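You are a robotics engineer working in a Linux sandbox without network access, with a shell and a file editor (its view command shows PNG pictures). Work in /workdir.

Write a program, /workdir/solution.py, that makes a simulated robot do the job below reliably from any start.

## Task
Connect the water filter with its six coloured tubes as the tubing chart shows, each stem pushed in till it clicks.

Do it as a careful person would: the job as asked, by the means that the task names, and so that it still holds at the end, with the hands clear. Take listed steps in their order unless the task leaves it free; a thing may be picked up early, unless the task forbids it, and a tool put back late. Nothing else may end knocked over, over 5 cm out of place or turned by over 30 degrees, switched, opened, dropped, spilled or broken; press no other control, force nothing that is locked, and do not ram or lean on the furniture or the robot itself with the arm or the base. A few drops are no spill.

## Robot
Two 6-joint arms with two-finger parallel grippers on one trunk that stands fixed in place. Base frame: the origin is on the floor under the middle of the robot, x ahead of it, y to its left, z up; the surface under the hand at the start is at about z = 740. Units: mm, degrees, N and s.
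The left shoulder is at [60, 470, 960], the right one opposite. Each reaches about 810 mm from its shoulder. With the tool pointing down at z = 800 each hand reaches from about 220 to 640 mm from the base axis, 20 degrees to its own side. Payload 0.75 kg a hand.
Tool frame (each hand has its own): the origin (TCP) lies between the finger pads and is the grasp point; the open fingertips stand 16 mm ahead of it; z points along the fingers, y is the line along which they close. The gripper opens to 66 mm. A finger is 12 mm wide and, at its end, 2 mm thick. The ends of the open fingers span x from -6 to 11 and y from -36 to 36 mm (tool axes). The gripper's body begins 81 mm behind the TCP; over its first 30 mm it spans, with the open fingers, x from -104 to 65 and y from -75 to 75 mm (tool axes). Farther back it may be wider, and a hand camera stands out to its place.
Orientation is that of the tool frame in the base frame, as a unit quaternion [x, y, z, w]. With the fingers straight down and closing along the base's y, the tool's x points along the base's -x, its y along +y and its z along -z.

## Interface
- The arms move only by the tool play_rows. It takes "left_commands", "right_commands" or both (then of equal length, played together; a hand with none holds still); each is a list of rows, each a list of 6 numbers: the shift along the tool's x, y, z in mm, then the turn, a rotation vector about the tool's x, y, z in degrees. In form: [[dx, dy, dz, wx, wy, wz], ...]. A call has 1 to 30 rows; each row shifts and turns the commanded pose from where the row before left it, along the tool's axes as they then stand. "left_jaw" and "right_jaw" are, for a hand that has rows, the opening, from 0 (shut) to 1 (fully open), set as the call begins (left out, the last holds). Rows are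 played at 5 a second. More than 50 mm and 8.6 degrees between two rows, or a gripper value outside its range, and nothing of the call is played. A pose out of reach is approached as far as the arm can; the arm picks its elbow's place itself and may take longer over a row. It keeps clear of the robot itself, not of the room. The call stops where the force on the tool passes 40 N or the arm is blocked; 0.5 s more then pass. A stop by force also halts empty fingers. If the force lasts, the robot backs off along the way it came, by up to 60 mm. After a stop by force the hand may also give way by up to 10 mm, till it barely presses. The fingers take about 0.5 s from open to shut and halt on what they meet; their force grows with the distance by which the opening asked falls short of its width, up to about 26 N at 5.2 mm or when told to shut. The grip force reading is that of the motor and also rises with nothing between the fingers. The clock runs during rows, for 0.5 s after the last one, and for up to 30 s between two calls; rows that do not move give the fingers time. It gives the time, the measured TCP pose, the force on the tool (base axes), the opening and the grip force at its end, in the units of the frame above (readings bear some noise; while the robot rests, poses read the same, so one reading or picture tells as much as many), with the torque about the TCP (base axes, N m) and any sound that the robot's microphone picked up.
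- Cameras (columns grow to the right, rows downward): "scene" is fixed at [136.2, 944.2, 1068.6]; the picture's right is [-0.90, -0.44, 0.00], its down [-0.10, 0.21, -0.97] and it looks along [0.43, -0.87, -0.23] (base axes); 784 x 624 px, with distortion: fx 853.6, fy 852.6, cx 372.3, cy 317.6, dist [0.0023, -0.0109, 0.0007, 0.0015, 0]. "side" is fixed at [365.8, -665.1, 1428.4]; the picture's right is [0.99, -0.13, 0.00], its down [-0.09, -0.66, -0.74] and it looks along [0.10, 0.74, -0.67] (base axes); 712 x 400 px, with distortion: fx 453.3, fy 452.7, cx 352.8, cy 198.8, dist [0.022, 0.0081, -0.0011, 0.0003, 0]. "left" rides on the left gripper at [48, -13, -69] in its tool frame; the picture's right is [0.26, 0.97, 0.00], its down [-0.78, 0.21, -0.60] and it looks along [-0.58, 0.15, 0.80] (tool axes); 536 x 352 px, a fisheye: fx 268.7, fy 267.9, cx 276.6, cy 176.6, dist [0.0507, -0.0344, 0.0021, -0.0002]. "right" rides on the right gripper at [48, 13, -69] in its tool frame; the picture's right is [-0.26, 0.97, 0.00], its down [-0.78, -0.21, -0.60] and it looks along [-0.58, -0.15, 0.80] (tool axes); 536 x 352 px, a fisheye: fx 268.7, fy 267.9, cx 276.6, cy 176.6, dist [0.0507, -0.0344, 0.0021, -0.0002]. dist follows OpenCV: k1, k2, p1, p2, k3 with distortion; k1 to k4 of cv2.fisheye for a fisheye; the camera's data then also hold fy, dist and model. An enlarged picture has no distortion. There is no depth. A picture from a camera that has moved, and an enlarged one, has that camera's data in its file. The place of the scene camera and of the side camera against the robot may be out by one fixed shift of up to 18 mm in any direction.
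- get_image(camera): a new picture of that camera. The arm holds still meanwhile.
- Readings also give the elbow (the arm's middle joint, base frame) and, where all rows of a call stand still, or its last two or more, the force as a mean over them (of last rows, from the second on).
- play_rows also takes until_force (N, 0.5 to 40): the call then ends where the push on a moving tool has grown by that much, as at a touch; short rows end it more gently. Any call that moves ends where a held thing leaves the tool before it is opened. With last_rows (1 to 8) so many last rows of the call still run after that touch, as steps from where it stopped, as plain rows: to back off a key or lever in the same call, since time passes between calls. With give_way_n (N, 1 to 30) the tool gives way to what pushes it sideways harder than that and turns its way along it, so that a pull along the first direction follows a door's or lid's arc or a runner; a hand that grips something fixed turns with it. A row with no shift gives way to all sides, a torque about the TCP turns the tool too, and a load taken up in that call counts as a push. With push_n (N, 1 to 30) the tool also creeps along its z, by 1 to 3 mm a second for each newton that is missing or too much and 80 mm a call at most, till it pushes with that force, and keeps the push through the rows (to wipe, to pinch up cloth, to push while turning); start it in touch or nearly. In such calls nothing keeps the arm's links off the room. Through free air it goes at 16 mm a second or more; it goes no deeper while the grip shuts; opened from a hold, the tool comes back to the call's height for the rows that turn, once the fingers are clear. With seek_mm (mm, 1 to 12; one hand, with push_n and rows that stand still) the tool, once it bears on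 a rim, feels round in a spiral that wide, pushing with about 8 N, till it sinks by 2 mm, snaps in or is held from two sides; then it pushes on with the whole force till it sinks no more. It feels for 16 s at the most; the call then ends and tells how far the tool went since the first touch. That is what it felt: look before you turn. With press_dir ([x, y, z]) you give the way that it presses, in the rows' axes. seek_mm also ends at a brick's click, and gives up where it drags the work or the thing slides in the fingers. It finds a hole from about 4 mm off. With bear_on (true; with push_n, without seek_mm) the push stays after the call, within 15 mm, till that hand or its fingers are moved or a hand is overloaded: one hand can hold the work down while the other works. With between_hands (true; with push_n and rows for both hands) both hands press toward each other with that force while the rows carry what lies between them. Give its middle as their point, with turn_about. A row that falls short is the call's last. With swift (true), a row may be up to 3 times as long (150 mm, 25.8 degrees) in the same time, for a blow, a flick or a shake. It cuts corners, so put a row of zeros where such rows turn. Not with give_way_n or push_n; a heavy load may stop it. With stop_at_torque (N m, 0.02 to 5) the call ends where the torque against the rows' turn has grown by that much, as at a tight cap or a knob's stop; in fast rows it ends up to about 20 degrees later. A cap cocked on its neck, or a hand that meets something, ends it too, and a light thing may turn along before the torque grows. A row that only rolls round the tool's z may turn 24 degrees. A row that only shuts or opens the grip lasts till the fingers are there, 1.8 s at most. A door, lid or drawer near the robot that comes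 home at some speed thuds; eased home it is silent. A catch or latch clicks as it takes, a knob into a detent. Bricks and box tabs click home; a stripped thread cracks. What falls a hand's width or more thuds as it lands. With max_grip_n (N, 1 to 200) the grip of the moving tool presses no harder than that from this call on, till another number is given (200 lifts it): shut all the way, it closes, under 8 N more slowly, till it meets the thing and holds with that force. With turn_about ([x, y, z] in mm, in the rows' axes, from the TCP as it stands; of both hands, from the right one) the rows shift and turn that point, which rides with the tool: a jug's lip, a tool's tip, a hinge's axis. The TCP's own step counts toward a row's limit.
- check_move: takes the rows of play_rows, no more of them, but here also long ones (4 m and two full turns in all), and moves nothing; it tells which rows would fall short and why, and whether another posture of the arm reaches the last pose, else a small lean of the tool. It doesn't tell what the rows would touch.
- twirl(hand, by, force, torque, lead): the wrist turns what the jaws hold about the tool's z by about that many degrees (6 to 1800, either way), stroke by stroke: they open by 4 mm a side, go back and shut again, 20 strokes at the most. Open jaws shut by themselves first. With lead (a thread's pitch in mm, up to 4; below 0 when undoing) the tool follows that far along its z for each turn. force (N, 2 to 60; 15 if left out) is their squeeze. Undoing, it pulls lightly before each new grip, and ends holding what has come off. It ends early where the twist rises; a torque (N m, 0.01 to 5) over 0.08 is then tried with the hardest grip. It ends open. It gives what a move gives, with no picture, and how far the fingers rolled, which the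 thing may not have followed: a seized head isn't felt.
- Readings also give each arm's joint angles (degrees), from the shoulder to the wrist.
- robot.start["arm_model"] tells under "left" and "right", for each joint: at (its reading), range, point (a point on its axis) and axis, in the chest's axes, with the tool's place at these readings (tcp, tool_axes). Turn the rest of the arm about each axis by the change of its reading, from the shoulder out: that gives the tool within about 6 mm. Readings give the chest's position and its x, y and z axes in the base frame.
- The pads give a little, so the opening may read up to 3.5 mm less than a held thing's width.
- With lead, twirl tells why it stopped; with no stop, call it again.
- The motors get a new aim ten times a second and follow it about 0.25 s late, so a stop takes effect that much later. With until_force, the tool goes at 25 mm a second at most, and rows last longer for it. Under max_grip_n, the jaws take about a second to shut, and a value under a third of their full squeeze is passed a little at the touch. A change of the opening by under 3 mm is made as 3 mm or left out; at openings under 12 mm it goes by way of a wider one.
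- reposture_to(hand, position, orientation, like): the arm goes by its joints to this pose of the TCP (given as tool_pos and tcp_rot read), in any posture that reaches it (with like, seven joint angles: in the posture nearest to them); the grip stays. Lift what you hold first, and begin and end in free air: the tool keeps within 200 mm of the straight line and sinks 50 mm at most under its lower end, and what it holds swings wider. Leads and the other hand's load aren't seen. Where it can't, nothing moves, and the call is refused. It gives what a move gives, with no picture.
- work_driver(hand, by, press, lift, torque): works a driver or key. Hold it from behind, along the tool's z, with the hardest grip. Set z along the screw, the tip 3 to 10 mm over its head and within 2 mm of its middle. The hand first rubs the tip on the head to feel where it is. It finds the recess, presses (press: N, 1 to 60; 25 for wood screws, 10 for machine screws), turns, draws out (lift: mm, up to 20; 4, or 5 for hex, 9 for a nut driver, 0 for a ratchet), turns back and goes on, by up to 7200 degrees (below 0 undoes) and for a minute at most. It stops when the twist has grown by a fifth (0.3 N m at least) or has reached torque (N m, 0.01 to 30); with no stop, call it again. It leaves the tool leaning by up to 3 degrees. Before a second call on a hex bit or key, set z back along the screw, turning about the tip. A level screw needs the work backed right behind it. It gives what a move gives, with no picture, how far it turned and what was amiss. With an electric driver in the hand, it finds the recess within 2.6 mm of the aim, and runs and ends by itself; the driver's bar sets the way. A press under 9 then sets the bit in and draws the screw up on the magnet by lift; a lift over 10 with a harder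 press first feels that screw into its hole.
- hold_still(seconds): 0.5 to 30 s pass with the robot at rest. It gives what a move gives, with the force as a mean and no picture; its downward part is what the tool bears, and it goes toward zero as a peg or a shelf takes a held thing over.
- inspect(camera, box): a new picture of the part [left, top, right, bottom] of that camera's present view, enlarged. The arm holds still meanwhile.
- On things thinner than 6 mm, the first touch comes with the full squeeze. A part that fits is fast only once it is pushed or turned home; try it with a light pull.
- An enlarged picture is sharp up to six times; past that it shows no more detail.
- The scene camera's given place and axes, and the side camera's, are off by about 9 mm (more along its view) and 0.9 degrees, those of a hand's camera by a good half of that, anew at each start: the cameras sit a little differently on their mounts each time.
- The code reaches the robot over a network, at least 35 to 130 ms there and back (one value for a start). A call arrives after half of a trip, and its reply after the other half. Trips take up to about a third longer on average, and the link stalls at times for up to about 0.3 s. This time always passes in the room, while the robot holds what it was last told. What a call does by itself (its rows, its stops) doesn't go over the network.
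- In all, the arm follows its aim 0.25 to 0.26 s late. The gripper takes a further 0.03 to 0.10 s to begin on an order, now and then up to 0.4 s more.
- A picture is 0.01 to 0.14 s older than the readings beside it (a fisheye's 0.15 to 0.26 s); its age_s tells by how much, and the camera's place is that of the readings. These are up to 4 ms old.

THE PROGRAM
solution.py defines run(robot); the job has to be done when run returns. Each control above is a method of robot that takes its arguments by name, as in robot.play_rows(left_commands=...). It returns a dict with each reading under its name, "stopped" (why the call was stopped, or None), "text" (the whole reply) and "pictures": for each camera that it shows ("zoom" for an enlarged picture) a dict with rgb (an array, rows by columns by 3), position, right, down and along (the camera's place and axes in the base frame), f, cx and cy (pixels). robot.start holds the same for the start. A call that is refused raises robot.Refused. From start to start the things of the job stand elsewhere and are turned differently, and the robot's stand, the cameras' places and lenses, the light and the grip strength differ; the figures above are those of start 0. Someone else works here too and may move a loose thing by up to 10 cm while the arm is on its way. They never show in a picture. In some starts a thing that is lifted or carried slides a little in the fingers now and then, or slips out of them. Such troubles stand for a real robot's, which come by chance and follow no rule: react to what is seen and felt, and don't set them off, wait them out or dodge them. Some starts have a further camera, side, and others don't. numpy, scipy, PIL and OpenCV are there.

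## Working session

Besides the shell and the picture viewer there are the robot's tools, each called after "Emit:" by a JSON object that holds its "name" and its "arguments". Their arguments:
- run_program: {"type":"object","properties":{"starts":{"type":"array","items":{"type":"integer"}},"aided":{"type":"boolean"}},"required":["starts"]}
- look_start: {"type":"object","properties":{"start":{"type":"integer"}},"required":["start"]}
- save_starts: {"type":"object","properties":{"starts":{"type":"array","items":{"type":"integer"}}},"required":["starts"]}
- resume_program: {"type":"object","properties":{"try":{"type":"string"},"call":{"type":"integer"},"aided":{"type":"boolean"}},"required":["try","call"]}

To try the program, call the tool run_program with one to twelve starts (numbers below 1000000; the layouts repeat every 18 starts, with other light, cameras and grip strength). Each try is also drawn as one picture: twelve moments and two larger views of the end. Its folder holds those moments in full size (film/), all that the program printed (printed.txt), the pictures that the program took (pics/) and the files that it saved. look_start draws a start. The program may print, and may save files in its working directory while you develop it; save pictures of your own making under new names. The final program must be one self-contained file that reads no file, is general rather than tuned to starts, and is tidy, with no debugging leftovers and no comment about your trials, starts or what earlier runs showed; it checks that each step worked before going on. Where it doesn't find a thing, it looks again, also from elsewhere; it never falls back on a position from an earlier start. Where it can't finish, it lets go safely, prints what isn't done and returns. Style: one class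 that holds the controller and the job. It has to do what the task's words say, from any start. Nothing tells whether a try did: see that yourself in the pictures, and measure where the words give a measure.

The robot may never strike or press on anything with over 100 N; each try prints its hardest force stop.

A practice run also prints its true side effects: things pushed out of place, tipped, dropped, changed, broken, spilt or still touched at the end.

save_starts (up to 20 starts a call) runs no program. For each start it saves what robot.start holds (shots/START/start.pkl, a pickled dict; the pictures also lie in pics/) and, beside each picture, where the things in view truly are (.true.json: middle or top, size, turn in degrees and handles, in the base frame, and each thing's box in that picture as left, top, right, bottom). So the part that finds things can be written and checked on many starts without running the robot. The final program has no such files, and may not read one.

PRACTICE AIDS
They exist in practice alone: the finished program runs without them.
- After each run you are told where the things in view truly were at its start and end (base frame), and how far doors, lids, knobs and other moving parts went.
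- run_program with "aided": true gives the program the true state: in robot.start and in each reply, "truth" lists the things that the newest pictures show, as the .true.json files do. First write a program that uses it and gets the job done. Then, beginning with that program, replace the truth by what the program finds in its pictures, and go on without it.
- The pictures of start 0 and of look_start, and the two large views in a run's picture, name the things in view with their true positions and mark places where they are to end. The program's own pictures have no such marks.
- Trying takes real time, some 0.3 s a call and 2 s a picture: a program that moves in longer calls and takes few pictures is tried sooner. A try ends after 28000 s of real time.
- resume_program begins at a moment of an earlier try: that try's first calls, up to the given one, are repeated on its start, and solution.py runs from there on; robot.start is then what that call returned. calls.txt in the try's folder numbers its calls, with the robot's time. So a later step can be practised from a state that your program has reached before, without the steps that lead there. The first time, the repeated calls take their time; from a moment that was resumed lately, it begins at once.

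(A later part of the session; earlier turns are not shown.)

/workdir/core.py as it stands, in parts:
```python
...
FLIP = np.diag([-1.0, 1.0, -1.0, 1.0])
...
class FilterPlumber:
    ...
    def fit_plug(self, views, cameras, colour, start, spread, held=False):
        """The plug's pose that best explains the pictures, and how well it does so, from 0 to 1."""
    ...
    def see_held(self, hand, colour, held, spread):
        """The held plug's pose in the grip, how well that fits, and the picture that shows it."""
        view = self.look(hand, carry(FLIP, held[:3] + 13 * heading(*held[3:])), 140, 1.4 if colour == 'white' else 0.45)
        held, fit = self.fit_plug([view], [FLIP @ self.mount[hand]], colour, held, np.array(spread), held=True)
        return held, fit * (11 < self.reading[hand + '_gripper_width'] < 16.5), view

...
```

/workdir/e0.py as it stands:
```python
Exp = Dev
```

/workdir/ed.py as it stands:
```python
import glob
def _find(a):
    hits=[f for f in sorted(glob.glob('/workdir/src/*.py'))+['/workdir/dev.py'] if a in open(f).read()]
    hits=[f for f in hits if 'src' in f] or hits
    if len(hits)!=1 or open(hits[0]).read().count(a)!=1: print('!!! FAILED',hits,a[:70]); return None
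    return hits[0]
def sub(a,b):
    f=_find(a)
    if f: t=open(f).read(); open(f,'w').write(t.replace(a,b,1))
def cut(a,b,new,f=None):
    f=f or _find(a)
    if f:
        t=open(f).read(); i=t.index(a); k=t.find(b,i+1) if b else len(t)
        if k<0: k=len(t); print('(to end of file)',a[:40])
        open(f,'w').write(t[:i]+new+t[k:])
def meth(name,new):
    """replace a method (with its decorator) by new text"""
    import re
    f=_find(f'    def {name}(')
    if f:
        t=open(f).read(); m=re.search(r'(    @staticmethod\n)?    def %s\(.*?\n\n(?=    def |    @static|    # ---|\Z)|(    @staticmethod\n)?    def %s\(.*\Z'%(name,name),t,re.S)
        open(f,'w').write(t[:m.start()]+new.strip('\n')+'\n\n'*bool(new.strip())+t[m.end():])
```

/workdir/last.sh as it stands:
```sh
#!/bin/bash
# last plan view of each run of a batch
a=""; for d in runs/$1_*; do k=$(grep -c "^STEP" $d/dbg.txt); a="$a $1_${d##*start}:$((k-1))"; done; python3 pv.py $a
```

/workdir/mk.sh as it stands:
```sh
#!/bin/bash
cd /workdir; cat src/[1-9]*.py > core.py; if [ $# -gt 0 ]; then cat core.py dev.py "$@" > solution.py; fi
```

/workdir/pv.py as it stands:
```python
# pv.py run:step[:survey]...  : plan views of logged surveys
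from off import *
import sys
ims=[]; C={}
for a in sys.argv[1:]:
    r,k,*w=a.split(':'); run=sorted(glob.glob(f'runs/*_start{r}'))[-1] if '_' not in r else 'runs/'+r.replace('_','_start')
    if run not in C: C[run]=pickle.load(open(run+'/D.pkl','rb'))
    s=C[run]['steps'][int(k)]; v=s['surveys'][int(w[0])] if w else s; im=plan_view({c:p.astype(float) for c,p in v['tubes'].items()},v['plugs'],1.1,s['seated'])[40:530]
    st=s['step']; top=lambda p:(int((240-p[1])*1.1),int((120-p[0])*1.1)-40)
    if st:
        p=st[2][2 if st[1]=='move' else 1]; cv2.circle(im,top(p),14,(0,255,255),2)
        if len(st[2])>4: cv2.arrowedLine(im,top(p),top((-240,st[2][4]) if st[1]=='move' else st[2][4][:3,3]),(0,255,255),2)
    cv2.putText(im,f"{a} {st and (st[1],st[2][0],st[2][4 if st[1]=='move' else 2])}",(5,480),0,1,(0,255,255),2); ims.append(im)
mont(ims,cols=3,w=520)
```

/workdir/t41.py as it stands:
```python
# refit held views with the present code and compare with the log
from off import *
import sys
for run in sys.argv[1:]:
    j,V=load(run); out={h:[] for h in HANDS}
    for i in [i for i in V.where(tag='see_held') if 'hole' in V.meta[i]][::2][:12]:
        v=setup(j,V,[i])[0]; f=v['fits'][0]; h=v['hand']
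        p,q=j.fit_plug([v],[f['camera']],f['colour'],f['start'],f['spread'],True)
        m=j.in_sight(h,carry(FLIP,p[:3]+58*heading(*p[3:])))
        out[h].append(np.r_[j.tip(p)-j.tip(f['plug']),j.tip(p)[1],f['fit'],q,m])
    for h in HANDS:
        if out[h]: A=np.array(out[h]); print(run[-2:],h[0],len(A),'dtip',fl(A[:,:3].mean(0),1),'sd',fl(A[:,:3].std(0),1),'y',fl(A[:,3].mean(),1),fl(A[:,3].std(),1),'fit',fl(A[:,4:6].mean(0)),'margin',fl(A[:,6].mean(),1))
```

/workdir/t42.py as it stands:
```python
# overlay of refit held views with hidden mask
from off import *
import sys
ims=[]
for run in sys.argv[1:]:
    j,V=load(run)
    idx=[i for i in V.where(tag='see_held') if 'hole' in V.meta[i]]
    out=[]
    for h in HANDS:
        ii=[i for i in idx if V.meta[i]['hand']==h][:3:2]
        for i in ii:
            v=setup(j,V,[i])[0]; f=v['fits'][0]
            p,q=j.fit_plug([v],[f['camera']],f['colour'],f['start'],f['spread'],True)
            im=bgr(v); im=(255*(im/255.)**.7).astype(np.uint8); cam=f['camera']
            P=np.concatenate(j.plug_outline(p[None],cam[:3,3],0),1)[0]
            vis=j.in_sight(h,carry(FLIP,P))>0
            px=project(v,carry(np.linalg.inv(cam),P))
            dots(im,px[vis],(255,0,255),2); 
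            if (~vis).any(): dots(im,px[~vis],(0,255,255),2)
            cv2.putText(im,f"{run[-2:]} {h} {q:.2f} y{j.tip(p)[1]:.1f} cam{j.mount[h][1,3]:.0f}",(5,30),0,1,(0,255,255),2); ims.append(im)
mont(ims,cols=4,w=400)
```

View /workdir/v/m.png

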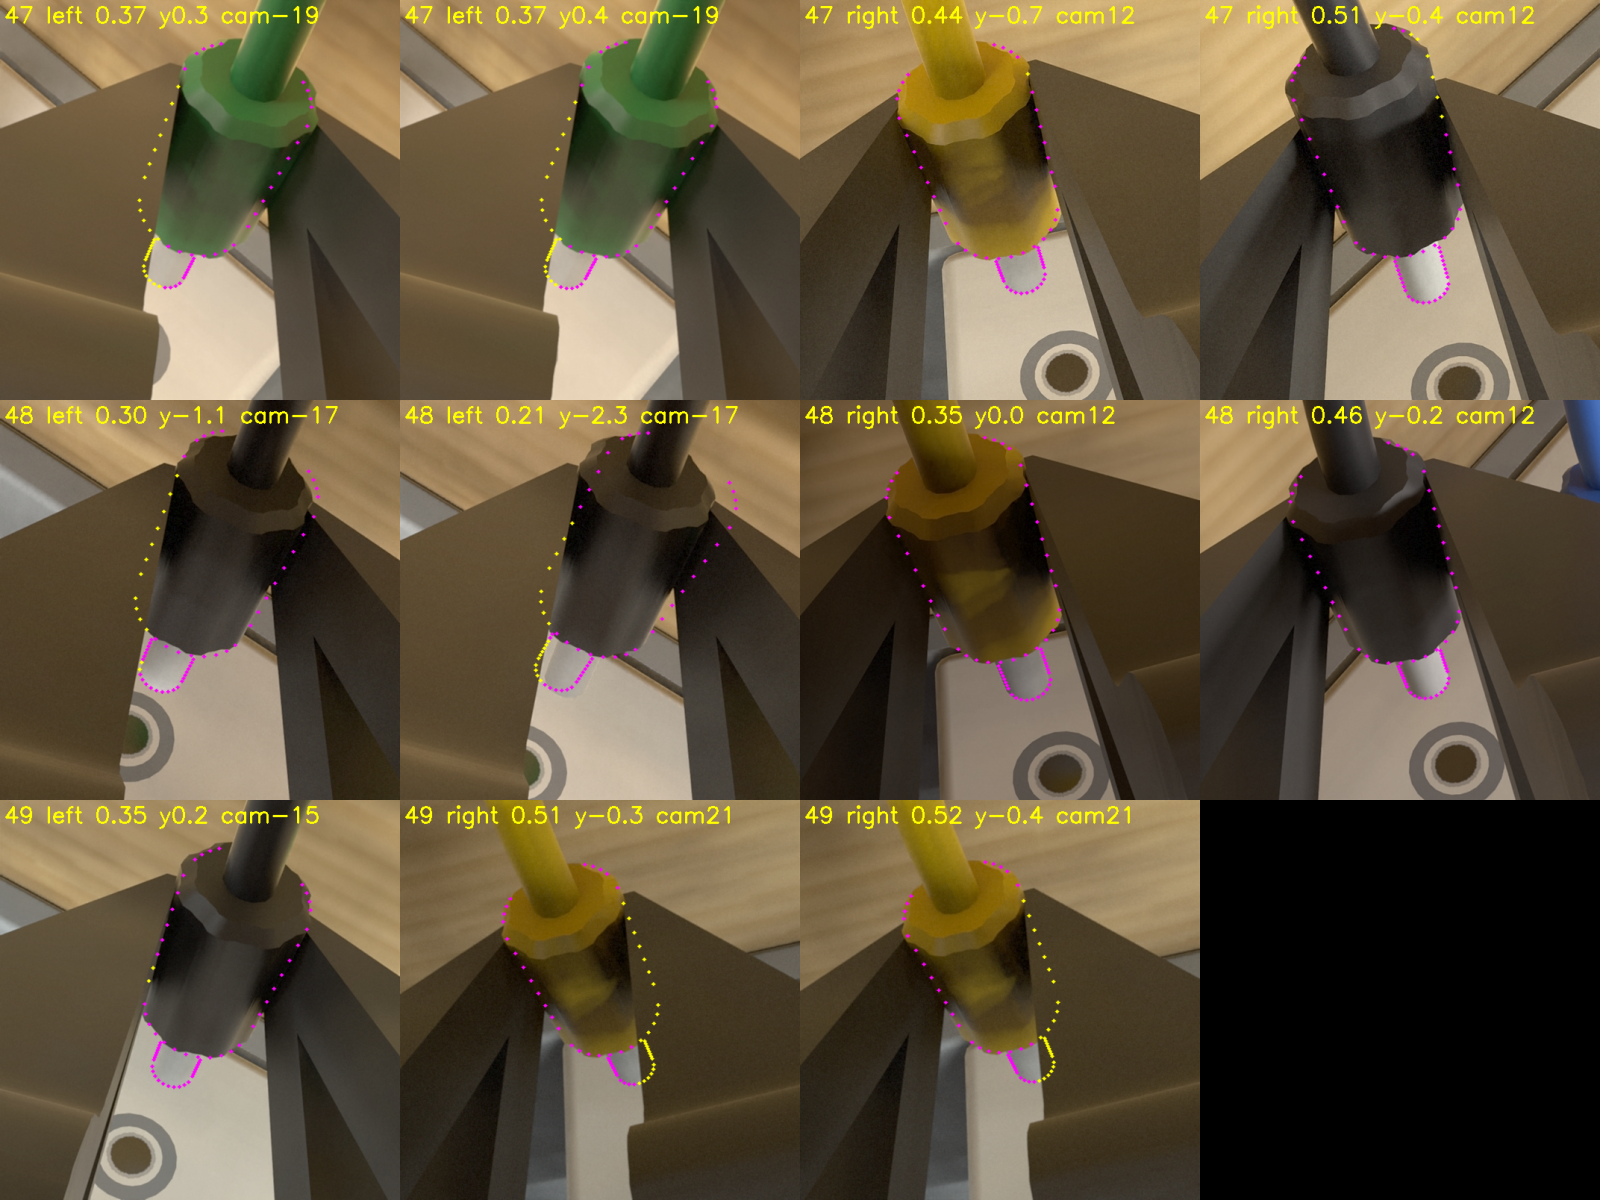

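```bash
cd /workdir && cat > e_.py <<'E'
from ed import *
sub("""        held, fit = self.fit_plug([view], [FLIP @ self.mount[hand]], colour, held, np.array(spread), held=True)
""","""        centred = held * [1, 0, 1, 0, 1]
        held, fit = self.fit_plug([view], [FLIP @ self.mount[hand]], colour, centred, np.array(spread), held=True)
""")
E
python3 e_.py; ./mk.sh e0.py; sed -i "s/f\['start'\],f\['spread'\]/f['start']*[1,0,1,0,1],f['spread']/" t41.py t42.py; python3 t41.py runs/034_start4[5-9] runs/034_start5[0-4]; cat t38.py | head -30
```

```text
45 l 3 dtip -0.1 0.1 0.2 sd 0.2 0.1 0.2 y 0.2 0.1 fit 0.43 0.45 margin 6.1
45 r 3 dtip 0.1 -0.0 -0.1 sd 0.3 0.1 0.4 y 0.0 0.1 fit 0.46 0.43 margin 19.7
46 l 4 dtip -0.1 0.0 0.2 sd 0.4 0.2 0.5 y 0.1 0.0 fit 0.42 0.43 margin 7.5
46 r 4 dtip 0.4 0.1 -0.4 sd 0.4 0.1 0.3 y -0.1 0.2 fit 0.42 0.41 margin 12.2
47 l 1 dtip -0.1 -0.6 -0.1 sd 0.0 0.0 0.0 y 0.1 0.0 fit 0.35 0.34 margin -5.7
47 r 11 dtip 0.2 0.1 -0.3 sd 0.5 0.1 0.6 y -0.1 0.2 fit 0.47 0.45 margin 12.3
48 l 10 dtip 0.1 -0.1 -0.9 sd 0.6 0.8 1.5 y -0.5 0.5 fit 0.28 0.31 margin 0.1
48 r 2 dtip 0.0 -0.0 -0.0 sd 0.0 0.0 0.0 y -0.2 0.1 fit 0.40 0.39 margin 15.3
49 r 12 dtip -0.1 0.5 0.0 sd 0.3 0.5 0.5 y -0.5 0.1 fit 0.29 0.49 margin -5.5
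50 r 12 dtip 0.1 1.4 0.0 sd 0.6 1.3 0.7 y -0.3 0.1 fit 0.28 0.50 margin -7.7
51 l 5 dtip 0.0 -0.0 -0.1 sd 0.2 0.1 0.3 y -0.0 0.2 fit 0.30 0.31 margin 21.1
51 r 7 dtip 0.0 0.1 -0.1 sd 0.4 0.3 0.4 y -0.1 0.3 fit 0.39 0.38 margin 9.8
52 l 3 dtip 0.1 -0.0 -0.1 sd 0.1 0.0 0.1 y -0.1 0.0 fit 0.39 0.39 margin 23.2
52 r 4 dtip -0.1 -0.0 0.1 sd 0.1 0.1 0.3 y 0.1 0.2 fit 0.44 0.46 margin 3.8
53 l 3 dtip 0.0 -0.6 0.1 sd 0.3 0.3 0.1 y -0.4 0.3 fit 0.37 0.37 margin -2.0
53 r 3 dtip 0.1 0.1 -0.2 sd 0.2 0.1 0.1 y 0.1 0.1 fit 0.48 0.47 margin 10.0
54 l 4 dtip 0.1 -0.0 -0.1 sd 0.2 0.0 0.2 y 0.2 0.2 fit 0.39 0.39 margin 10.7
54 r 2 dtip -0.0 -0.0 0.0 sd 0.1 0.0 0.1 y -0.2 0.3 fit 0.50 0.51 margin 23.3
from off import *
import sys
for run,k in (('034_start43',13),('034_start59',14),('034_start48',6),('034_start47',8),('034_start51',7),('034_start52',5)):
    j,V=load('runs/'+run); s=V.D['steps'][k]; j.seated=set(s['seated']); views=setup(j,V,s['views']); j.tubes={c:p.astype(float) for c,p in s['tubes'].items()}; j.plugs=s['plugs']
    for plug,port in j.pair_up('black'):
        print(run,fl(plug[:3],0),fl(np.degrees(plug[3:]),0),port,fl(j.base_origin('left'),0))
        for h in HANDS:
            g=j.best_grip(h,'black',plug,True); print('   ',g,j.best_push(h,'black',port,17))
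            out=[]
            for lean in (13,18,23,28,33,38):
                for roll in range(0,51,5):
                    p=j.grasp_pose(plug,Grip(0,h,lean,-SIDE[h]*roll,-2.5,20)); 
                    if j.strain(h,p)<np.inf: out.append(f"l{lean}:r{roll} s{j.strain(h,p):.0f} c{j.crowding(p,20,j.clutter('black',plug),j.fixtures(plug[1])):.0f} sh{(carry(np.linalg.inv(p), plug[:3]) - GRIP_POINT)[2]:.1f}"); break
            print('      ',' | '.join(out))
```

Emit:
{"name": "run_program", "arguments": {"starts": [43,47,48,49,50,59,55,56], "aided": true}}

```text
start 43: the program ran to its end; ended at 1578 s after 1099 calls; force stops 10, the hardest at 50 N; side effects: none; picture: runs/035_start43/film.png
truly, at the start (base frame, mm): red tube middle [395.0, 296.0, 748.0]; red stem plug middle [495.0, 290.0, 747.0], turned -113.0 degrees; red stem plug middle [481.0, 245.0, 748.0], turned -102.0 degrees; white tube middle [313.0, 371.0, 745.0]; white stem plug middle [415.0, 422.0, 747.0], turned -83.0 degrees; white stem plug middle [401.0, 299.0, 749.0], turned -110.0 degrees; green tube middle [362.0, 53.0, 744.0]; green stem plug middle [464.0, 78.0, 747.0], turned -96.0 degrees; green stem plug middle [456.0, 10.0, 747.0], turned -95.0 degrees; blue tube middle [403.0, 268.0, 744.0]; blue stem plug middle [523.0, 245.0, 747.0], turned -116.0 degrees; blue stem plug middle [482.0, 184.0, 747.0], turned -118.0 degrees; black tube middle [269.0, 7.0, 746.0]; black stem plug middle [352.0, 74.0, 748.0], turned -72.0 degrees; black stem plug middle [376.0, -21.0, 747.0], turned -86.0 degrees; yellow tube middle [428.0, -276.0, 752.0]
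truly, at the end (base frame, mm): red tube middle [470.0, 376.0, 773.0]; red stem plug middle [567.0, 420.0, 785.0], turned -89.0 degrees; red stem plug middle [567.0, 335.0, 785.0], turned -90.0 degrees; white tube middle [470.0, 249.0, 774.0]; white stem plug middle [567.0, 285.0, 785.0], turned -89.0 degrees; white stem plug middle [567.0, 215.0, 785.0], turned -90.0 degrees; green tube middle [470.0, 127.0, 774.0]; green stem plug middle [567.0, 165.0, 785.0], turned -90.0 degrees; green stem plug middle [567.0, 95.0, 785.0], turned -90.0 degrees; blue tube middle [466.0, -62.0, 765.0]; blue stem plug middle [567.0, 45.0, 785.0], turned -91.0 degrees; blue stem plug middle [566.0, -170.0, 785.0], turned -91.0 degrees; black tube middle [470.0, -44.0, 773.0]; black stem plug middle [566.0, -5.0, 785.0], turned -89.0 degrees; black stem plug middle [567.0, -85.0, 785.0], turned -89.0 degrees; yellow tube middle [470.0, -262.0, 765.0]
seated 11 steps 20

start 47: the program ran to its end; ended at 1243 s after 874 calls; force stops 3, the hardest at 40 N; side effects: none; picture: runs/035_start47/film.png
truly, at the start (base frame, mm): red tube middle [427.0, 165.0, 748.0]; red stem plug middle [510.0, 224.0, 747.0], turned -72.0 degrees; red stem plug middle [531.0, 159.0, 747.0], turned -72.0 degrees; white tube middle [397.0, 319.0, 744.0]; white stem plug middle [489.0, 366.0, 747.0], turned -82.0 degrees; white stem plug middle [498.0, 299.0, 747.0], turned -82.0 degrees; green tube middle [370.0, 49.0, 744.0]; green stem plug middle [474.0, 49.0, 747.0], turned -109.0 degrees; green stem plug middle [452.0, -16.0, 747.0], turned -109.0 degrees; blue tube middle [318.0, 163.0, 744.0]; blue stem plug middle [436.0, 174.0, 747.0], turned -102.0 degrees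; blue stem plug middle [422.0, 108.0, 747.0], turned -102.0 degrees; black tube middle [401.0, -199.0, 744.0]; black stem plug middle [487.0, -141.0, 747.0], turned -75.0 degrees; black stem plug middle [504.0, -207.0, 747.0], turned -75.0 degrees; yellow tube middle [428.0, -365.0, 752.0]
truly, at the end (base frame, mm): red tube middle [470.0, 330.0, 779.0]; red stem plug middle [566.0, 370.0, 785.0], turned -90.0 degrees; red stem plug middle [567.0, 285.0, 785.0], turned -90.0 degrees; white tube middle [469.0, 199.0, 774.0]; white stem plug middle [566.0, 235.0, 785.0], turned -89.0 degrees; white stem plug middle [567.0, 165.0, 785.0], turned -90.0 degrees; green tube middle [470.0, 77.0, 774.0]; green stem plug middle [567.0, 115.0, 785.0], turned -90.0 degrees; green stem plug middle [567.0, 45.0, 785.0], turned -90.0 degrees; blue tube middle [466.0, -113.0, 771.0]; blue stem plug middle [567.0, -5.0, 785.0], turned -90.0 degrees; blue stem plug middle [567.0, -220.0, 785.0], turned -91.0 degrees; black tube middle [470.0, -88.0, 772.0]; black stem plug middle [567.0, -55.0, 785.0], turned -89.0 degrees; black stem plug middle [567.0, -135.0, 785.0], turned -90.0 degrees; yellow tube middle [470.0, -311.0, 765.0]
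seated 11 steps 16

start 48: the program ran to its end; ended at 1387 s after 1022 calls; force stops 1, the hardest at 40 N; side effects: none; picture: runs/035_start48/film.png
truly, at the start (base frame, mm): red tube middle [318.0, 402.0, 744.0]; red stem plug middle [421.0, 389.0, 747.0], turned -116.0 degrees; red stem plug middle [391.0, 328.0, 747.0], turned -116.0 degrees; white tube middle [390.0, 433.0, 748.0]; white stem plug middle [461.0, 499.0, 747.0], turned -57.0 degrees; white stem plug middle [498.0, 442.0, 747.0], turned -57.0 degrees; green tube middle [416.0, 75.0, 744.0]; green stem plug middle [512.0, 114.0, 747.0], turned -87.0 degrees; green stem plug middle [515.0, 47.0, 747.0], turned -87.0 degrees; blue tube middle [364.0, 257.0, 744.0]; blue stem plug middle [480.0, 283.0, 747.0], turned -94.0 degrees; blue stem plug middle [475.0, 215.0, 747.0], turned -94.0 degrees; black tube middle [372.0, -79.0, 744.0]; black stem plug middle [464.0, -30.0, 747.0], turned -81.0 degrees; black stem plug middle [474.0, -97.0, 747.0], turned -81.0 degrees; yellow tube middle [432.0, -227.0, 752.0]
truly, at the end (base frame, mm): red tube middle [470.0, 427.0, 773.0]; red stem plug middle [567.0, 470.0, 785.0], turned -90.0 degrees; red stem plug middle [567.0, 385.0, 785.0], turned -90.0 degrees; white tube middle [470.0, 316.0, 783.0]; white stem plug middle [566.0, 335.0, 785.0], turned -90.0 degrees; white stem plug middle [567.0, 265.0, 785.0], turned -89.0 degrees; green tube middle [470.0, 179.0, 773.0]; green stem plug middle [567.0, 215.0, 785.0], turned -90.0 degrees; green stem plug middle [567.0, 145.0, 785.0], turned -90.0 degrees; blue tube middle [465.0, -11.0, 766.0]; blue stem plug middle [566.0, 95.0, 785.0], turned -90.0 degrees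; blue stem plug middle [565.0, -120.0, 785.0], turned -91.0 degrees; black tube middle [470.0, 8.0, 773.0]; black stem plug middle [567.0, 45.0, 785.0], turned -90.0 degrees; black stem plug middle [567.0, -35.0, 785.0], turned -89.0 degrees; yellow tube middle [469.0, -213.0, 765.0]
seated 11 steps 18

start 49: the program ran to its end; ended at 1636 s after 1176 calls; force stops 12, the hardest at 40 N; side effects: none; picture: runs/035_start49/film.png
truly, at the start (base frame, mm): red tube middle [369.0, 337.0, 744.0]; red stem plug middle [460.0, 386.0, 747.0], turned -81.0 degrees; red stem plug middle [471.0, 319.0, 747.0], turned -81.0 degrees; white tube middle [304.0, 508.0, 744.0]; white stem plug middle [406.0, 531.0, 747.0], turned -96.0 degrees; white stem plug middle [398.0, 463.0, 747.0], turned -96.0 degrees; green tube middle [386.0, 115.0, 746.0]; green stem plug middle [486.0, 141.0, 747.0], turned -95.0 degrees; green stem plug middle [482.0, 75.0, 748.0], turned -94.0 degrees; blue tube middle [306.0, 166.0, 744.0]; blue stem plug middle [425.0, 201.0, 747.0], turned -89.0 degrees; blue stem plug middle [413.0, 111.0, 747.0], turned -100.0 degrees; black tube middle [301.0, 79.0, 748.0]; black stem plug middle [397.0, 56.0, 748.0], turned -122.0 degrees; black stem plug middle [382.0, 18.0, 748.0], turned -109.0 degrees; yellow tube middle [391.0, -234.0, 752.0]
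truly, at the end (base frame, mm): red tube middle [420.0, 426.0, 774.0]; red stem plug middle [517.0, 470.0, 785.0], turned -90.0 degrees; red stem plug middle [517.0, 385.0, 785.0], turned -90.0 degrees; white tube middle [420.0, 300.0, 772.0]; white stem plug middle [517.0, 335.0, 785.0], turned -90.0 degrees; white stem plug middle [517.0, 265.0, 785.0], turned -90.0 degrees; green tube middle [420.0, 178.0, 774.0]; green stem plug middle [517.0, 215.0, 785.0], turned -89.0 degrees; green stem plug middle [517.0, 145.0, 785.0], turned -90.0 degrees; blue tube middle [416.0, -13.0, 769.0]; blue stem plug middle [517.0, 95.0, 785.0], turned -88.0 degrees; blue stem plug middle [517.0, -120.0, 785.0], turned -91.0 degrees; black tube middle [419.0, 8.0, 772.0]; black stem plug middle [516.0, 45.0, 785.0], turned -90.0 degrees; black stem plug middle [516.0, -35.0, 785.0], turned -90.0 degrees; yellow tube middle [420.0, -210.0, 764.0]
seated 11 steps 20

start 50: the program ran to its end; ended at 1441 s after 1021 calls; force stops 6, the hardest at 40 N; side effects: none; picture: runs/035_start50/film.png
truly, at the start (base frame, mm): red tube middle [269.0, 142.0, 744.0]; red stem plug middle [360.0, 192.0, 747.0], turned -80.0 degrees; red stem plug middle [371.0, 125.0, 747.0], turned -80.0 degrees; white tube middle [393.0, 293.0, 744.0]; white stem plug middle [489.0, 333.0, 747.0], turned -87.0 degrees; white stem plug middle [492.0, 265.0, 747.0], turned -87.0 degrees; green tube middle [436.0, -56.0, 744.0]; green stem plug middle [533.0, -20.0, 747.0], turned -89.0 degrees; green stem plug middle [534.0, -88.0, 747.0], turned -89.0 degrees; blue tube middle [376.0, 213.0, 748.0]; blue stem plug middle [491.0, 189.0, 747.0], turned -120.0 degrees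; blue stem plug middle [457.0, 130.0, 747.0], turned -120.0 degrees; black tube middle [429.0, -196.0, 744.0]; black stem plug middle [530.0, -171.0, 747.0], turned -95.0 degrees; black stem plug middle [523.0, -239.0, 747.0], turned -95.0 degrees; yellow tube middle [421.0, -337.0, 752.0]
truly, at the end (base frame, mm): red tube middle [470.0, 326.0, 774.0]; red stem plug middle [567.0, 370.0, 785.0], turned -90.0 degrees; red stem plug middle [567.0, 285.0, 785.0], turned -90.0 degrees; white tube middle [470.0, 199.0, 773.0]; white stem plug middle [567.0, 235.0, 785.0], turned -90.0 degrees; white stem plug middle [567.0, 165.0, 785.0], turned -90.0 degrees; green tube middle [470.0, 76.0, 775.0]; green stem plug middle [567.0, 115.0, 785.0], turned -90.0 degrees; green stem plug middle [566.0, 45.0, 785.0], turned -90.0 degrees; blue tube middle [465.0, -113.0, 768.0]; blue stem plug middle [567.0, -5.0, 785.0], turned -91.0 degrees; blue stem plug middle [566.0, -220.0, 785.0], turned -91.0 degrees; black tube middle [499.0, -54.0, 792.0]; black stem plug middle [567.0, -55.0, 785.0], turned -89.0 degrees; black stem plug middle [567.0, -135.0, 785.0], turned -92.0 degrees; yellow tube middle [469.0, -313.0, 766.0]
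seated 11 steps 18

start 59: the program ran to its end; ended at 1560 s after 1055 calls; force stops 4, the hardest at 40 N; side effects: none; picture: runs/035_start59/film.png
truly, at the start (base frame, mm): red tube middle [331.0, 371.0, 744.0]; red stem plug middle [431.0, 345.0, 747.0], turned -124.0 degrees; red stem plug middle [393.0, 288.0, 747.0], turned -124.0 degrees; white tube middle [248.0, 399.0, 745.0]; white stem plug middle [352.0, 435.0, 747.0], turned -89.0 degrees; white stem plug middle [339.0, 345.0, 748.0], turned -100.0 degrees; green tube middle [421.0, 85.0, 744.0]; green stem plug middle [524.0, 98.0, 747.0], turned -102.0 degrees; green stem plug middle [511.0, 31.0, 747.0], turned -102.0 degrees; blue tube middle [379.0, 123.0, 746.0]; blue stem plug middle [462.0, 203.0, 748.0], turned -60.0 degrees; blue stem plug middle [474.0, 179.0, 748.0], turned -45.0 degrees; black tube middle [314.0, 4.0, 744.0]; black stem plug middle [413.0, 20.0, 747.0], turned -100.0 degrees; black stem plug middle [410.0, -28.0, 747.0], turned -91.0 degrees; yellow tube middle [439.0, -278.0, 752.0]
truly, at the end (base frame, mm): red tube middle [470.0, 377.0, 773.0]; red stem plug middle [567.0, 420.0, 785.0], turned -90.0 degrees; red stem plug middle [567.0, 335.0, 785.0], turned -90.0 degrees; white tube middle [470.0, 249.0, 772.0]; white stem plug middle [567.0, 285.0, 785.0], turned -90.0 degrees; white stem plug middle [567.0, 215.0, 785.0], turned -90.0 degrees; green tube middle [469.0, 128.0, 774.0]; green stem plug middle [567.0, 165.0, 785.0], turned -89.0 degrees; green stem plug middle [566.0, 95.0, 785.0], turned -90.0 degrees; blue tube middle [466.0, -55.0, 769.0]; blue stem plug middle [567.0, 45.0, 785.0], turned -91.0 degrees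; blue stem plug middle [567.0, -170.0, 785.0], turned -91.0 degrees; black tube middle [470.0, -55.0, 776.0]; black stem plug middle [567.0, -5.0, 785.0], turned -89.0 degrees; black stem plug middle [566.0, -85.0, 785.0], turned -89.0 degrees; yellow tube middle [470.0, -260.0, 765.0]
seated 11 steps 19

start 55: the program ran to its end; ended at 1291 s after 884 calls; force stops 2, the hardest at 40 N; side effects: none; picture: runs/035_start55/film.png
truly, at the start (base frame, mm): red tube middle [429.0, 263.0, 744.0]; red stem plug middle [529.0, 289.0, 747.0], turned -94.0 degrees; red stem plug middle [524.0, 221.0, 747.0], turned -94.0 degrees; white tube middle [420.0, 362.0, 744.0]; white stem plug middle [513.0, 408.0, 747.0], turned -84.0 degrees; white stem plug middle [521.0, 340.0, 747.0], turned -83.0 degrees; green tube middle [396.0, 56.0, 744.0]; green stem plug middle [499.0, 45.0, 747.0], turned -116.0 degrees; green stem plug middle [469.0, -19.0, 747.0], turned -117.0 degrees; blue tube middle [386.0, 85.0, 748.0]; blue stem plug middle [447.0, 184.0, 747.0], turned -50.0 degrees; blue stem plug middle [487.0, 145.0, 748.0], turned -43.0 degrees; black tube middle [328.0, -101.0, 744.0]; black stem plug middle [432.0, -109.0, 747.0], turned -113.0 degrees; black stem plug middle [405.0, -171.0, 747.0], turned -113.0 degrees; yellow tube middle [416.0, -357.0, 752.0]
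truly, at the end (base frame, mm): red tube middle [469.0, 328.0, 773.0]; red stem plug middle [566.0, 370.0, 785.0], turned -90.0 degrees; red stem plug middle [566.0, 285.0, 785.0], turned -90.0 degrees; white tube middle [470.0, 200.0, 774.0]; white stem plug middle [567.0, 235.0, 785.0], turned -90.0 degrees; white stem plug middle [567.0, 165.0, 785.0], turned -90.0 degrees; green tube middle [470.0, 78.0, 774.0]; green stem plug middle [567.0, 115.0, 785.0], turned -91.0 degrees; green stem plug middle [567.0, 45.0, 785.0], turned -90.0 degrees; blue tube middle [465.0, -114.0, 770.0]; blue stem plug middle [567.0, -5.0, 785.0], turned -88.0 degrees; blue stem plug middle [567.0, -220.0, 785.0], turned -90.0 degrees; black tube middle [470.0, -88.0, 771.0]; black stem plug middle [567.0, -55.0, 785.0], turned -90.0 degrees; black stem plug middle [566.0, -135.0, 785.0], turned -90.0 degrees; yellow tube middle [469.0, -315.0, 767.0]
seated 11 steps 16

start 56: the program ran to its end; ended at 1410 s after 1022 calls; force stops 5, the hardest at 40 N; side effects: none; picture: runs/035_start56/film.png
truly, at the start (base frame, mm): red tube middle [347.0, 108.0, 744.0]; red stem plug middle [406.0, 190.0, 747.0], turned -54.0 degrees; red stem plug middle [433.0, 156.0, 747.0], turned -43.0 degrees; white tube middle [267.0, 308.0, 744.0]; white stem plug middle [371.0, 302.0, 747.0], turned -113.0 degrees; white stem plug middle [345.0, 239.0, 747.0], turned -113.0 degrees; green tube middle [323.0, -217.0, 746.0]; green stem plug middle [411.0, -164.0, 748.0], turned -78.0 degrees; green stem plug middle [427.0, -229.0, 748.0], turned -78.0 degrees; blue tube middle [328.0, -51.0, 746.0]; blue stem plug middle [410.0, 15.0, 752.0], turned 143.0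 degrees; blue stem plug middle [429.0, -2.0, 750.0], turned 105.0 degrees; black tube middle [387.0, -162.0, 744.0]; black stem plug middle [484.0, -125.0, 747.0], turned -88.0 degrees; black stem plug middle [486.0, -193.0, 747.0], turned -88.0 degrees; yellow tube middle [372.0, -437.0, 752.0]
truly, at the end (base frame, mm): red tube middle [420.0, 226.0, 773.0]; red stem plug middle [517.0, 270.0, 785.0], turned -90.0 degrees; red stem plug middle [517.0, 185.0, 785.0], turned -90.0 degrees; white tube middle [420.0, 98.0, 774.0]; white stem plug middle [517.0, 135.0, 785.0], turned -90.0 degrees; white stem plug middle [517.0, 65.0, 785.0], turned -90.0 degrees; green tube middle [420.0, -21.0, 773.0]; green stem plug middle [517.0, 15.0, 785.0], turned -91.0 degrees; green stem plug middle [517.0, -55.0, 785.0], turned -90.0 degrees; blue tube middle [415.0, -215.0, 774.0]; blue stem plug middle [517.0, -320.0, 785.0], turned 89.0 degrees; blue stem plug middle [516.0, -105.0, 785.0], turned 91.0 degrees; black tube middle [420.0, -191.0, 772.0]; black stem plug middle [517.0, -155.0, 785.0], turned -90.0 degrees; black stem plug middle [517.0, -235.0, 785.0], turned -90.0 degrees; yellow tube middle [419.0, -414.0, 767.0]
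seated 11 steps 17
```

```bash
cd /workdir && cp -r src src_ctx9 && python3 sum.py runs/035_*; ./last.sh 035; cat sum.py | head -40
```

```text
035_start43 0:mred135 1:mwhi0 2:mbla-495 3:mbla-495 4:mblu-270 5:mgre-150 6:YEL10x2 7:BLA7 8:BLA8S 9:sblu9 10:BLU9 11:blu6(push)S 12:BLU6S 13:GRE5S 14:GRE4 15:WHI3 16:WHI2S 17:RED1x2S 18:RED0 19:-
035_start47 0:mred135 1:mwhi0 2:mgre-105 3:mblu-300 4:YEL10S 5:BLA7S 6:BLA8 7:BLU9 8:BLU6 9:GRE5S 10:GRE4 11:WHI3 12:WHI2 13:RED1 14:RED0 15:-
035_start48 0:mblu-270 1:mwhi45 2:mred150 3:mgre-135(w0.0) 4:mgre-135 5:YEL10S 6:BLA7 7:BLA8 8:sblu9 9:BLU9 10:BLU6x2 11:GRE5 12:GRE4 13:WHI3x4 14:WHI2 15:RED1 16:RED0 17:-
035_start49 0:mred150 1:mbla-480 2:mgre-150 3:YEL10x3 4:BLA7x3 5:bla8(push)S 6:BLA8 7:sblu9 8:BLU9 9:blu6x8(push)S 10:GRE5 11:GRE4S 12:sblu6 13:blu6(push)S 14:BLU6S 15:WHI3 16:WHI2 17:RED1 18:RED0 19:-
035_start50 0:mblu-315 1:mwhi0 2:mred135 3:mgre-150 4:YEL10 5:BLA7S 6:BLA8 7:BLU9 8:blu6(push)S 9:BLU6 10:GRE5 11:gre4x6(enter) 12:GRE4 13:WHI3S 14:WHI2 15:RED1 16:RED0 17:-
035_start55 0:mred135 1:mblu-465 2:mgre-150 3:mblu-300 4:YEL10 5:BLA7 6:BLA8 7:BLU9x2 8:BLU6 9:GRE5 10:GRE4 11:WHI3 12:WHI2S 13:RED1 14:RED0 15:-
035_start56 0:mblu-300 1:mred150 2:mgre-180(w-)U 3:mgre-195 4:YEL10 5:BLA7x2 6:BLA8 7:BLU9 8:BLU6x6S 9:GRE5 10:GRE4x2 11:whi3x5(push)S 12:WHI3 13:WHI2 14:RED1x2 15:RED0 16:-
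035_start59 0:mbla-480 1:mblu-465 2:mgre-195 3:mblu-330 4:mwhi-210 5:mred135 6:mwhi-15 7:YEL10 8:BLA7S 9:BLA8 10:BLU9S 11:BLU6S 12:GRE5x2 13:GRE4S 14:WHI3 15:WHI2 16:RED1 17:RED0 18:-
# one line per run: the steps and how they ended
import sys,re
for run in sys.argv[1:]:
    T=open(run+'/dbg.txt').read().split('STEP ')[1:]; out=[]
    if 'Traceback' in open(run+'/dbg.txt').read(): out.append('EXC')
    for s in T:
        k=s.split()[0]; m=re.search(r'(CONNECT|SHIFT|MOVE) (\w+) port (-?\d+) cost (\S+)',s); ro='!REOPEN' if 'REOPENED' in s else ''
        if not m: out.append(f'{k}:-{ro}'); continue
        g=re.search(r'  grip ([\d.]+) call',s); n=len(re.findall('gap -5',s)); U='U' if 'UNREACH' in s else ''
        g=(list(re.finditer(r'  grip ([\d.]+) call',s)) or [None])[-1]; U+='S'*('STOP' in s)+'T'*('THUD' in s)
        if m[1]!='CONNECT': r='' if g and float(g[1])>3 and float(g[1])<7.5 else f'(w{g[1] if g else "-"})'; out.append(f'{k}:{m[1][0].lower()}{m[2][:3]}{m[3]}{r}{U}{ro}')
        else:
            ok='True call' in s
            why='' if ok else '(nofit)' if not g and 'STOP' not in s else '(stop)' if not g else f'(w{g[1]})' if not 11<float(g[1])<16.5 else '(push)' if 'push' in s else '(enter)' if n else '(held)' if 'held' in s else '(lift)'
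            out.append(f'{k}:{m[2][:3].upper() if ok else m[2][:3]}{m[3]}{"x%d"%n if n>1 else ""}{why}{U}{ro}')
    print(run[5:],' '.join(out))
```

View /workdir/runs/035_start50/film.png

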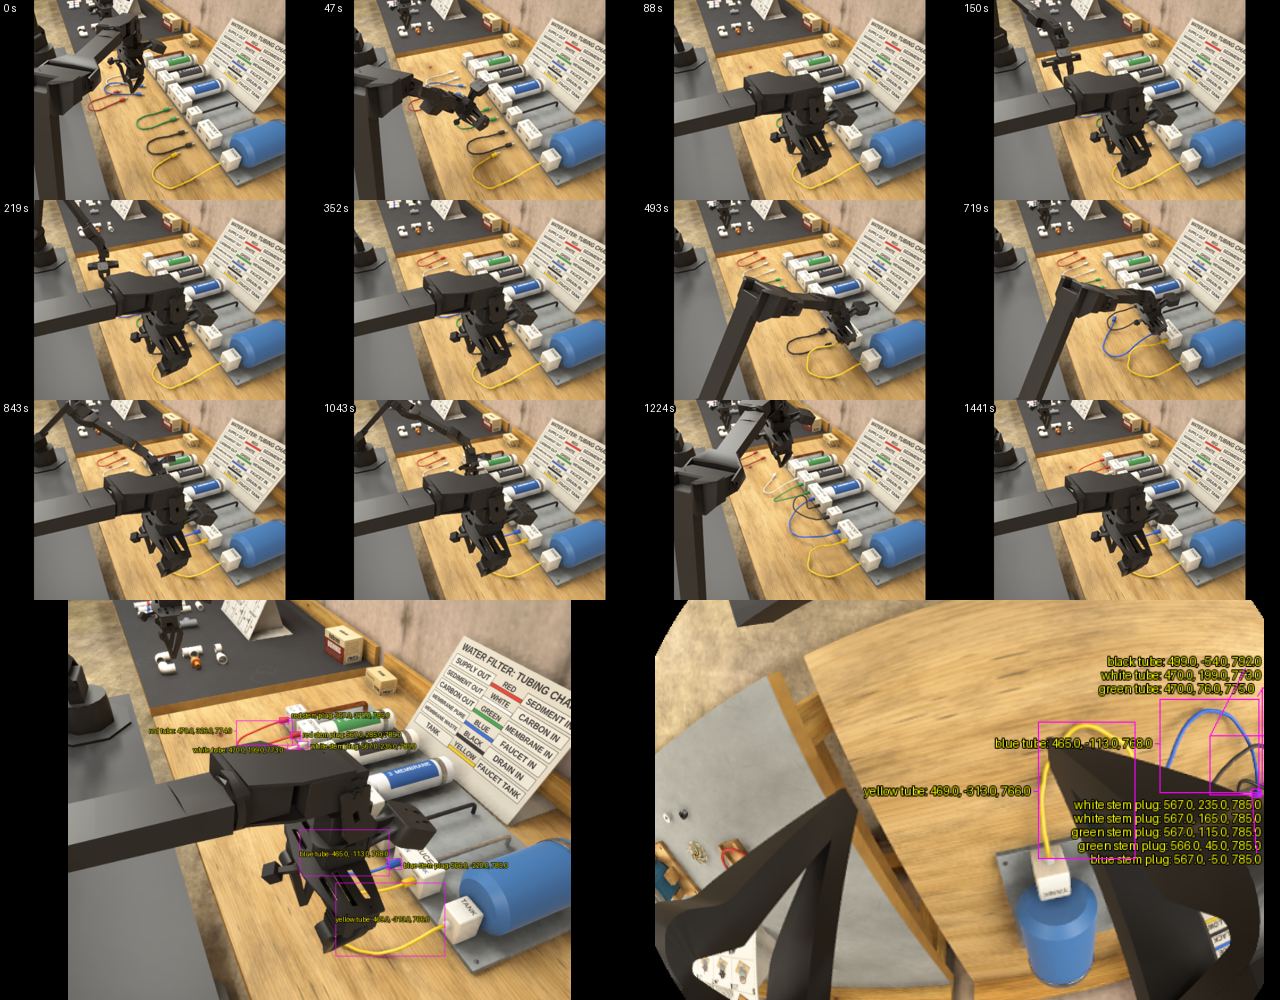

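```bash
cd /workdir && cat st.sh; ./st.sh 43:11 49:5 49:13 50:8 56:11 | cut -c1-150 | grep -v "^     gap [4-]" | head -190
```

```text
#!/bin/bash
# st.sh run:step ... : log of steps
for a in "$@"; do r=${a%%:*}; k=${a##*:}; if [[ $r == *_* ]]; then d=runs/${r/_/_start}; else d=$(ls -d runs/*_start$r | tail -1); fi; echo "== $a"; awk -v k=$k '/^STEP/{on=($2==k); next} on' $d/dbg.txt | grep -v "gap 4\|push [1235] " | cut -c1-140; done
== 43:11
CONNECT blue port 6 cost 0 at -135 -425 8 63 -0 grip 30 left 8 -20 -5 20 40
  v176 take blue -134.8 -425.0 8.0 63.7 -0.2 fit 0.69
  v177 take blue -134.8 -425.1 8.2 63.6 -0.5 fit 0.60
  grip 14.2 call 675
  v178 held blue 6.2 0.2 -13.6 0.7 -7.1 fit 0.66 tip -34.0 0.5 17.0 w 13.7
  v179 held blue 6.3 0.2 -13.8 0.6 -6.3 fit 0.41 tip -34.2 0.5 16.9 w 13.7
    hole 0.0 0.4 0.1
    hole 0.0 0.4 -0.1
      push 7 tip 9.0 -1.3 -0.8 grip 3.2 0.0 -0.2 F -15 1 1 
      push 9 tip 10.8 -0.9 -0.2 grip 5.0 0.3 0.3 F -24 5 1 
      push 12 tip 11.9 -0.9 -0.9 grip 6.1 0.1 -0.1 F -34 9 4 
   STOP 698 stopped in row 2 (left hand): the force on the tool passed its limit at 40 N (the readings are from after the stop); the command
      push 17 tip 11.7 -0.8 -0.8 grip 5.9 0.1 0.4 F -9 5 1 
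   STOP 699 stopped in row 4 (left hand): the force on the tool passed its limit at 40 N (the readings are from after the stop); the command
      push 22 tip 11.9 -0.8 -1.0 grip 6.1 -0.1 0.4 F -45 11 4 
   STOP 700 stopped in row 4 (left hand): the force on the tool passed its limit at 46 N (the readings are from after the stop); the command
      push 27 tip 12.2 -0.9 -1.0 grip 6.5 -0.5 0.7 F -48 13 4 
   STOP 701 stopped in row 4 (left hand): the force on the tool passed its limit at 50 N (the readings are from after the stop); the command
      push 32 tip 12.2 -1.0 -1.2 grip 6.5 -0.6 0.6 F -43 7 5 
RESULT blue 6 False call 706
== 49:5
CONNECT black port 8 cost 0 at -27 -526 -1 -18 -0 grip 52 right 28 0 3 26 0
  v102 take black -29.1 -523.5 2.6 -18.0 -0.5 fit 0.43
  v103 take black -31.2 -522.5 5.2 -18.3 -0.5 fit 0.38
  grip 14.2 call 385
  v104 held black -4.9 0.3 -7.5 -1.2 -28.5 fit 0.39 tip -19.7 -0.3 20.9 w 14.2
  v105 held black -4.3 0.2 -8.2 -1.5 -28.7 fit 0.41 tip -20.2 -0.5 21.6 w 14.2
    hole 0.0 0.3 -2.1
    hole None
      push 7 tip 11.8 1.0 -1.9 grip 6.2 0.1 0.1 F -23 -16 4 
      push 9 tip 12.3 0.8 -2.1 grip 6.7 -0.2 0.1 F -26 -18 4 
      push 12 tip 14.1 0.8 -2.0 grip 8.5 -0.1 0.1 F -23 -11 4 
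   STOP 408 stopped in row 3 (right hand): the force on the tool passed its limit at 40 N (the readings are from after the stop); the comman
      push 17 tip 14.4 0.9 -2.0 grip 8.7 -0.2 -0.0 F -34 -18 5 
   STOP 409 stopped in row 3 (right hand): the force on the tool passed its limit at 40 N (the readings are from after the stop); the comman
      push 22 tip 14.3 0.8 -2.1 grip 8.7 -0.2 -0.0 F -32 -14 3 
   STOP 410 stopped in row 4 (right hand): the force on the tool passed its limit at 40 N (the readings are from after the stop); the comman
      push 27 tip 14.4 0.9 -2.1 grip 8.7 -0.1 0.0 F -41 -20 6 
   STOP 411 stopped in row 4 (right hand): the force on the tool passed its limit at 40 N (the readings are from after the stop); the comman
      push 32 tip 14.4 0.9 -2.1 grip 8.7 -0.2 0.0 F -38 -12 5 
RESULT black 8 False call 416
== 49:13
CONNECT blue port 6 cost 0 at -73 -453 2 40 -3 grip 17 right 28 0 3 26 0
  v194 take blue -75.1 -448.9 4.5 40.8 -0.5 fit 0.75
  v195 take blue -76.3 -449.4 6.2 40.7 -1.7 fit 0.67
  grip 14.0 call 872
  v196 held blue -2.9 -0.3 -10.2 -0.8 -27.2 fit 0.52 tip -22.0 -0.6 23.1 w 13.8
  v197 held blue -2.6 0.2 -11.1 0.3 -26.4 fit 0.45 tip -22.4 0.3 23.6 w 13.8
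    hole None
  v199 held blue -2.8 0.2 -11.1 -0.1 -26.6 fit 0.48 tip -22.3 0.2 23.7 w 13.8
    hole 0.0 -0.0 0.1
    hole None
      push 7 tip 10.0 1.0 -0.7 grip 5.2 0.2 -0.1 F -11 -4 2 
      push 9 tip 12.1 0.7 -0.6 grip 7.2 -0.1 -0.0 F -18 -9 2 
      push 12 tip 13.1 0.8 -0.5 grip 8.3 0.0 0.1 F -25 -14 2 
   STOP 899 stopped in row 3 (right hand): the force on the tool passed its limit at 40 N (the readings are from after the stop); the comman
      push 17 tip 14.3 0.8 -0.9 grip 9.5 -0.2 -0.3 F -33 -20 3 
   STOP 900 stopped in row 4 (right hand): the force on the tool passed its limit at 40 N (the readings are from after the stop); the comman
      push 22 tip 15.4 0.9 -0.7 grip 10.6 0.1 -0.1 F -32 -17 4 
   STOP 901 stopped in row 4 (right hand): the force on the tool passed its limit at 40 N (the readings are from after the stop); the comman
      push 27 tip 15.9 0.9 -0.7 grip 11.1 0.0 -0.2 F -33 -16 3 
   STOP 902 stopped in row 5 (right hand): the force on the tool passed its limit at 40 N (the readings are from after the stop); the comman
      push 32 tip 16.8 0.9 -0.6 grip 12.0 -0.0 -0.3 F -38 -15 -1 
RESULT blue 6 False call 907
== 50:8
CONNECT blue port 6 cost 0 at -121 -426 10 54 -1 grip 14 right 28 30 0 20 0
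  v137 take blue -119.7 -425.3 5.8 55.7 -1.0 fit 0.59
  v138 take blue -119.7 -425.5 6.1 55.2 -0.5 fit 0.51
  grip 13.7 call 510
  v139 held blue -1.5 0.1 -15.6 -0.0 -31.6 fit 0.34 tip -22.3 0.1 30.2 w 13.7
  v140 held blue -0.8 -0.4 -16.5 0.5 -31.8 fit 0.36 tip -23.0 -0.2 31.2 w 13.7
    hole 0.0 -0.1 0.1
    hole None
      push 7 tip 9.9 0.2 -2.1 grip 3.9 0.1 -0.2 F -27 -18 6 
      push 9 tip 10.2 0.3 -2.0 grip 4.2 0.1 -0.0 F -30 -19 5 
      push 12 tip 10.3 0.1 -2.1 grip 4.3 0.0 -0.1 F -29 -13 6 
      push 17 tip 10.5 -0.2 -2.1 grip 4.5 -0.1 -0.0 F -34 -14 5 
   STOP 534 stopped in row 2 (right hand): the force on the tool passed its limit at 40 N (the readings are from after the stop); the comman
      push 22 tip 13.4 0.1 -0.9 grip 7.4 0.1 1.0 F -0 -2 1 
   STOP 535 stopped in row 4 (right hand): the force on the tool passed its limit at 40 N (the readings are from after the stop); the comman
      push 27 tip 14.1 0.2 -1.1 grip 8.1 0.1 0.8 F -30 -6 3 
   STOP 536 stopped in row 4 (right hand): the force on the tool passed its limit at 40 N (the readings are from after the stop); the comman
      push 32 tip 14.5 0.3 -0.8 grip 8.4 0.3 1.0 F -37 -9 4 
RESULT blue 6 False call 541
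== 56:11
CONNECT white port 3 cost 0 at -183 -28 10 -23 -1 grip 4 left 18 20 -2 26 0
  v180 take white -184.1 -28.4 8.5 -21.7 -2.1 fit 0.66
  v181 take white -184.1 -28.4 8.7 -21.6 -2.3 fit 0.59
  grip 14.4 call 726
  v182 held white 2.4 0.1 -15.1 -0.1 -16.5 fit 0.52 tip -29.3 0.1 23.1 w 14.4
  v183 held white 2.8 -0.2 -16.0 0.8 -16.4 fit 0.37 tip -29.7 0.1 23.9 w 14.4
    hole 0.0 0.4 0.4
    hole 0.0 0.4 0.0
  v185 held white 2.8 -0.3 -16.6 -0.1 -13.9 fit 0.33 tip -30.0 -0.4 23.4 w 13.6
    hole 0.0 0.5 0.1
  v186 held white 3.2 -0.8 -16.6 0.8 -14.6 fit 0.30 tip -30.3 -0.4 23.6 w 13.6
    hole 0.0 0.4 0.1
  v187 held white 4.3 0.1 -18.4 -0.3 -13.8 fit 0.29 tip -31.5 -0.0 25.1 w 13.6
    hole 0.0 0.3 -0.0
  v188 held white 4.6 -0.4 -20.3 1.0 -10.5 fit 0.32 tip -32.1 0.1 25.4 w 13.6
    hole 0.0 0.7 -0.1
      push 7 tip 12.4 -0.4 -2.9 grip 7.5 0.2 -0.6 F -23 14 -1 
      push 9 tip 13.5 -0.1 -2.9 grip 8.7 0.4 -0.7 F -24 13 0 
      push 12 tip 13.6 -0.1 -3.1 grip 8.8 0.4 -0.7 F -32 16 1 
   STOP 791 stopped in row 3 (left hand): the force on the tool passed its limit at 40 N (the readings are from after the stop); the command
      push 17 tip 14.7 -0.9 -3.5 grip 9.9 -0.3 -1.0 F -34 14 0 
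   STOP 792 stopped in row 4 (left hand): the force on the tool passed its limit at 40 N (the readings are from after the stop); the command
      push 22 tip 16.0 -0.7 -3.3 grip 11.2 -0.3 -1.0 F -31 7 -2 
   STOP 793 stopped in row 4 (left hand): the force on the tool passed its limit at 40 N (the readings are from after the stop); the command
      push 27 tip 22.9 -0.1 -0.2 grip 18.0 0.2 1.7 F -36 11 -2 
RESULT white 3 False call 798
```

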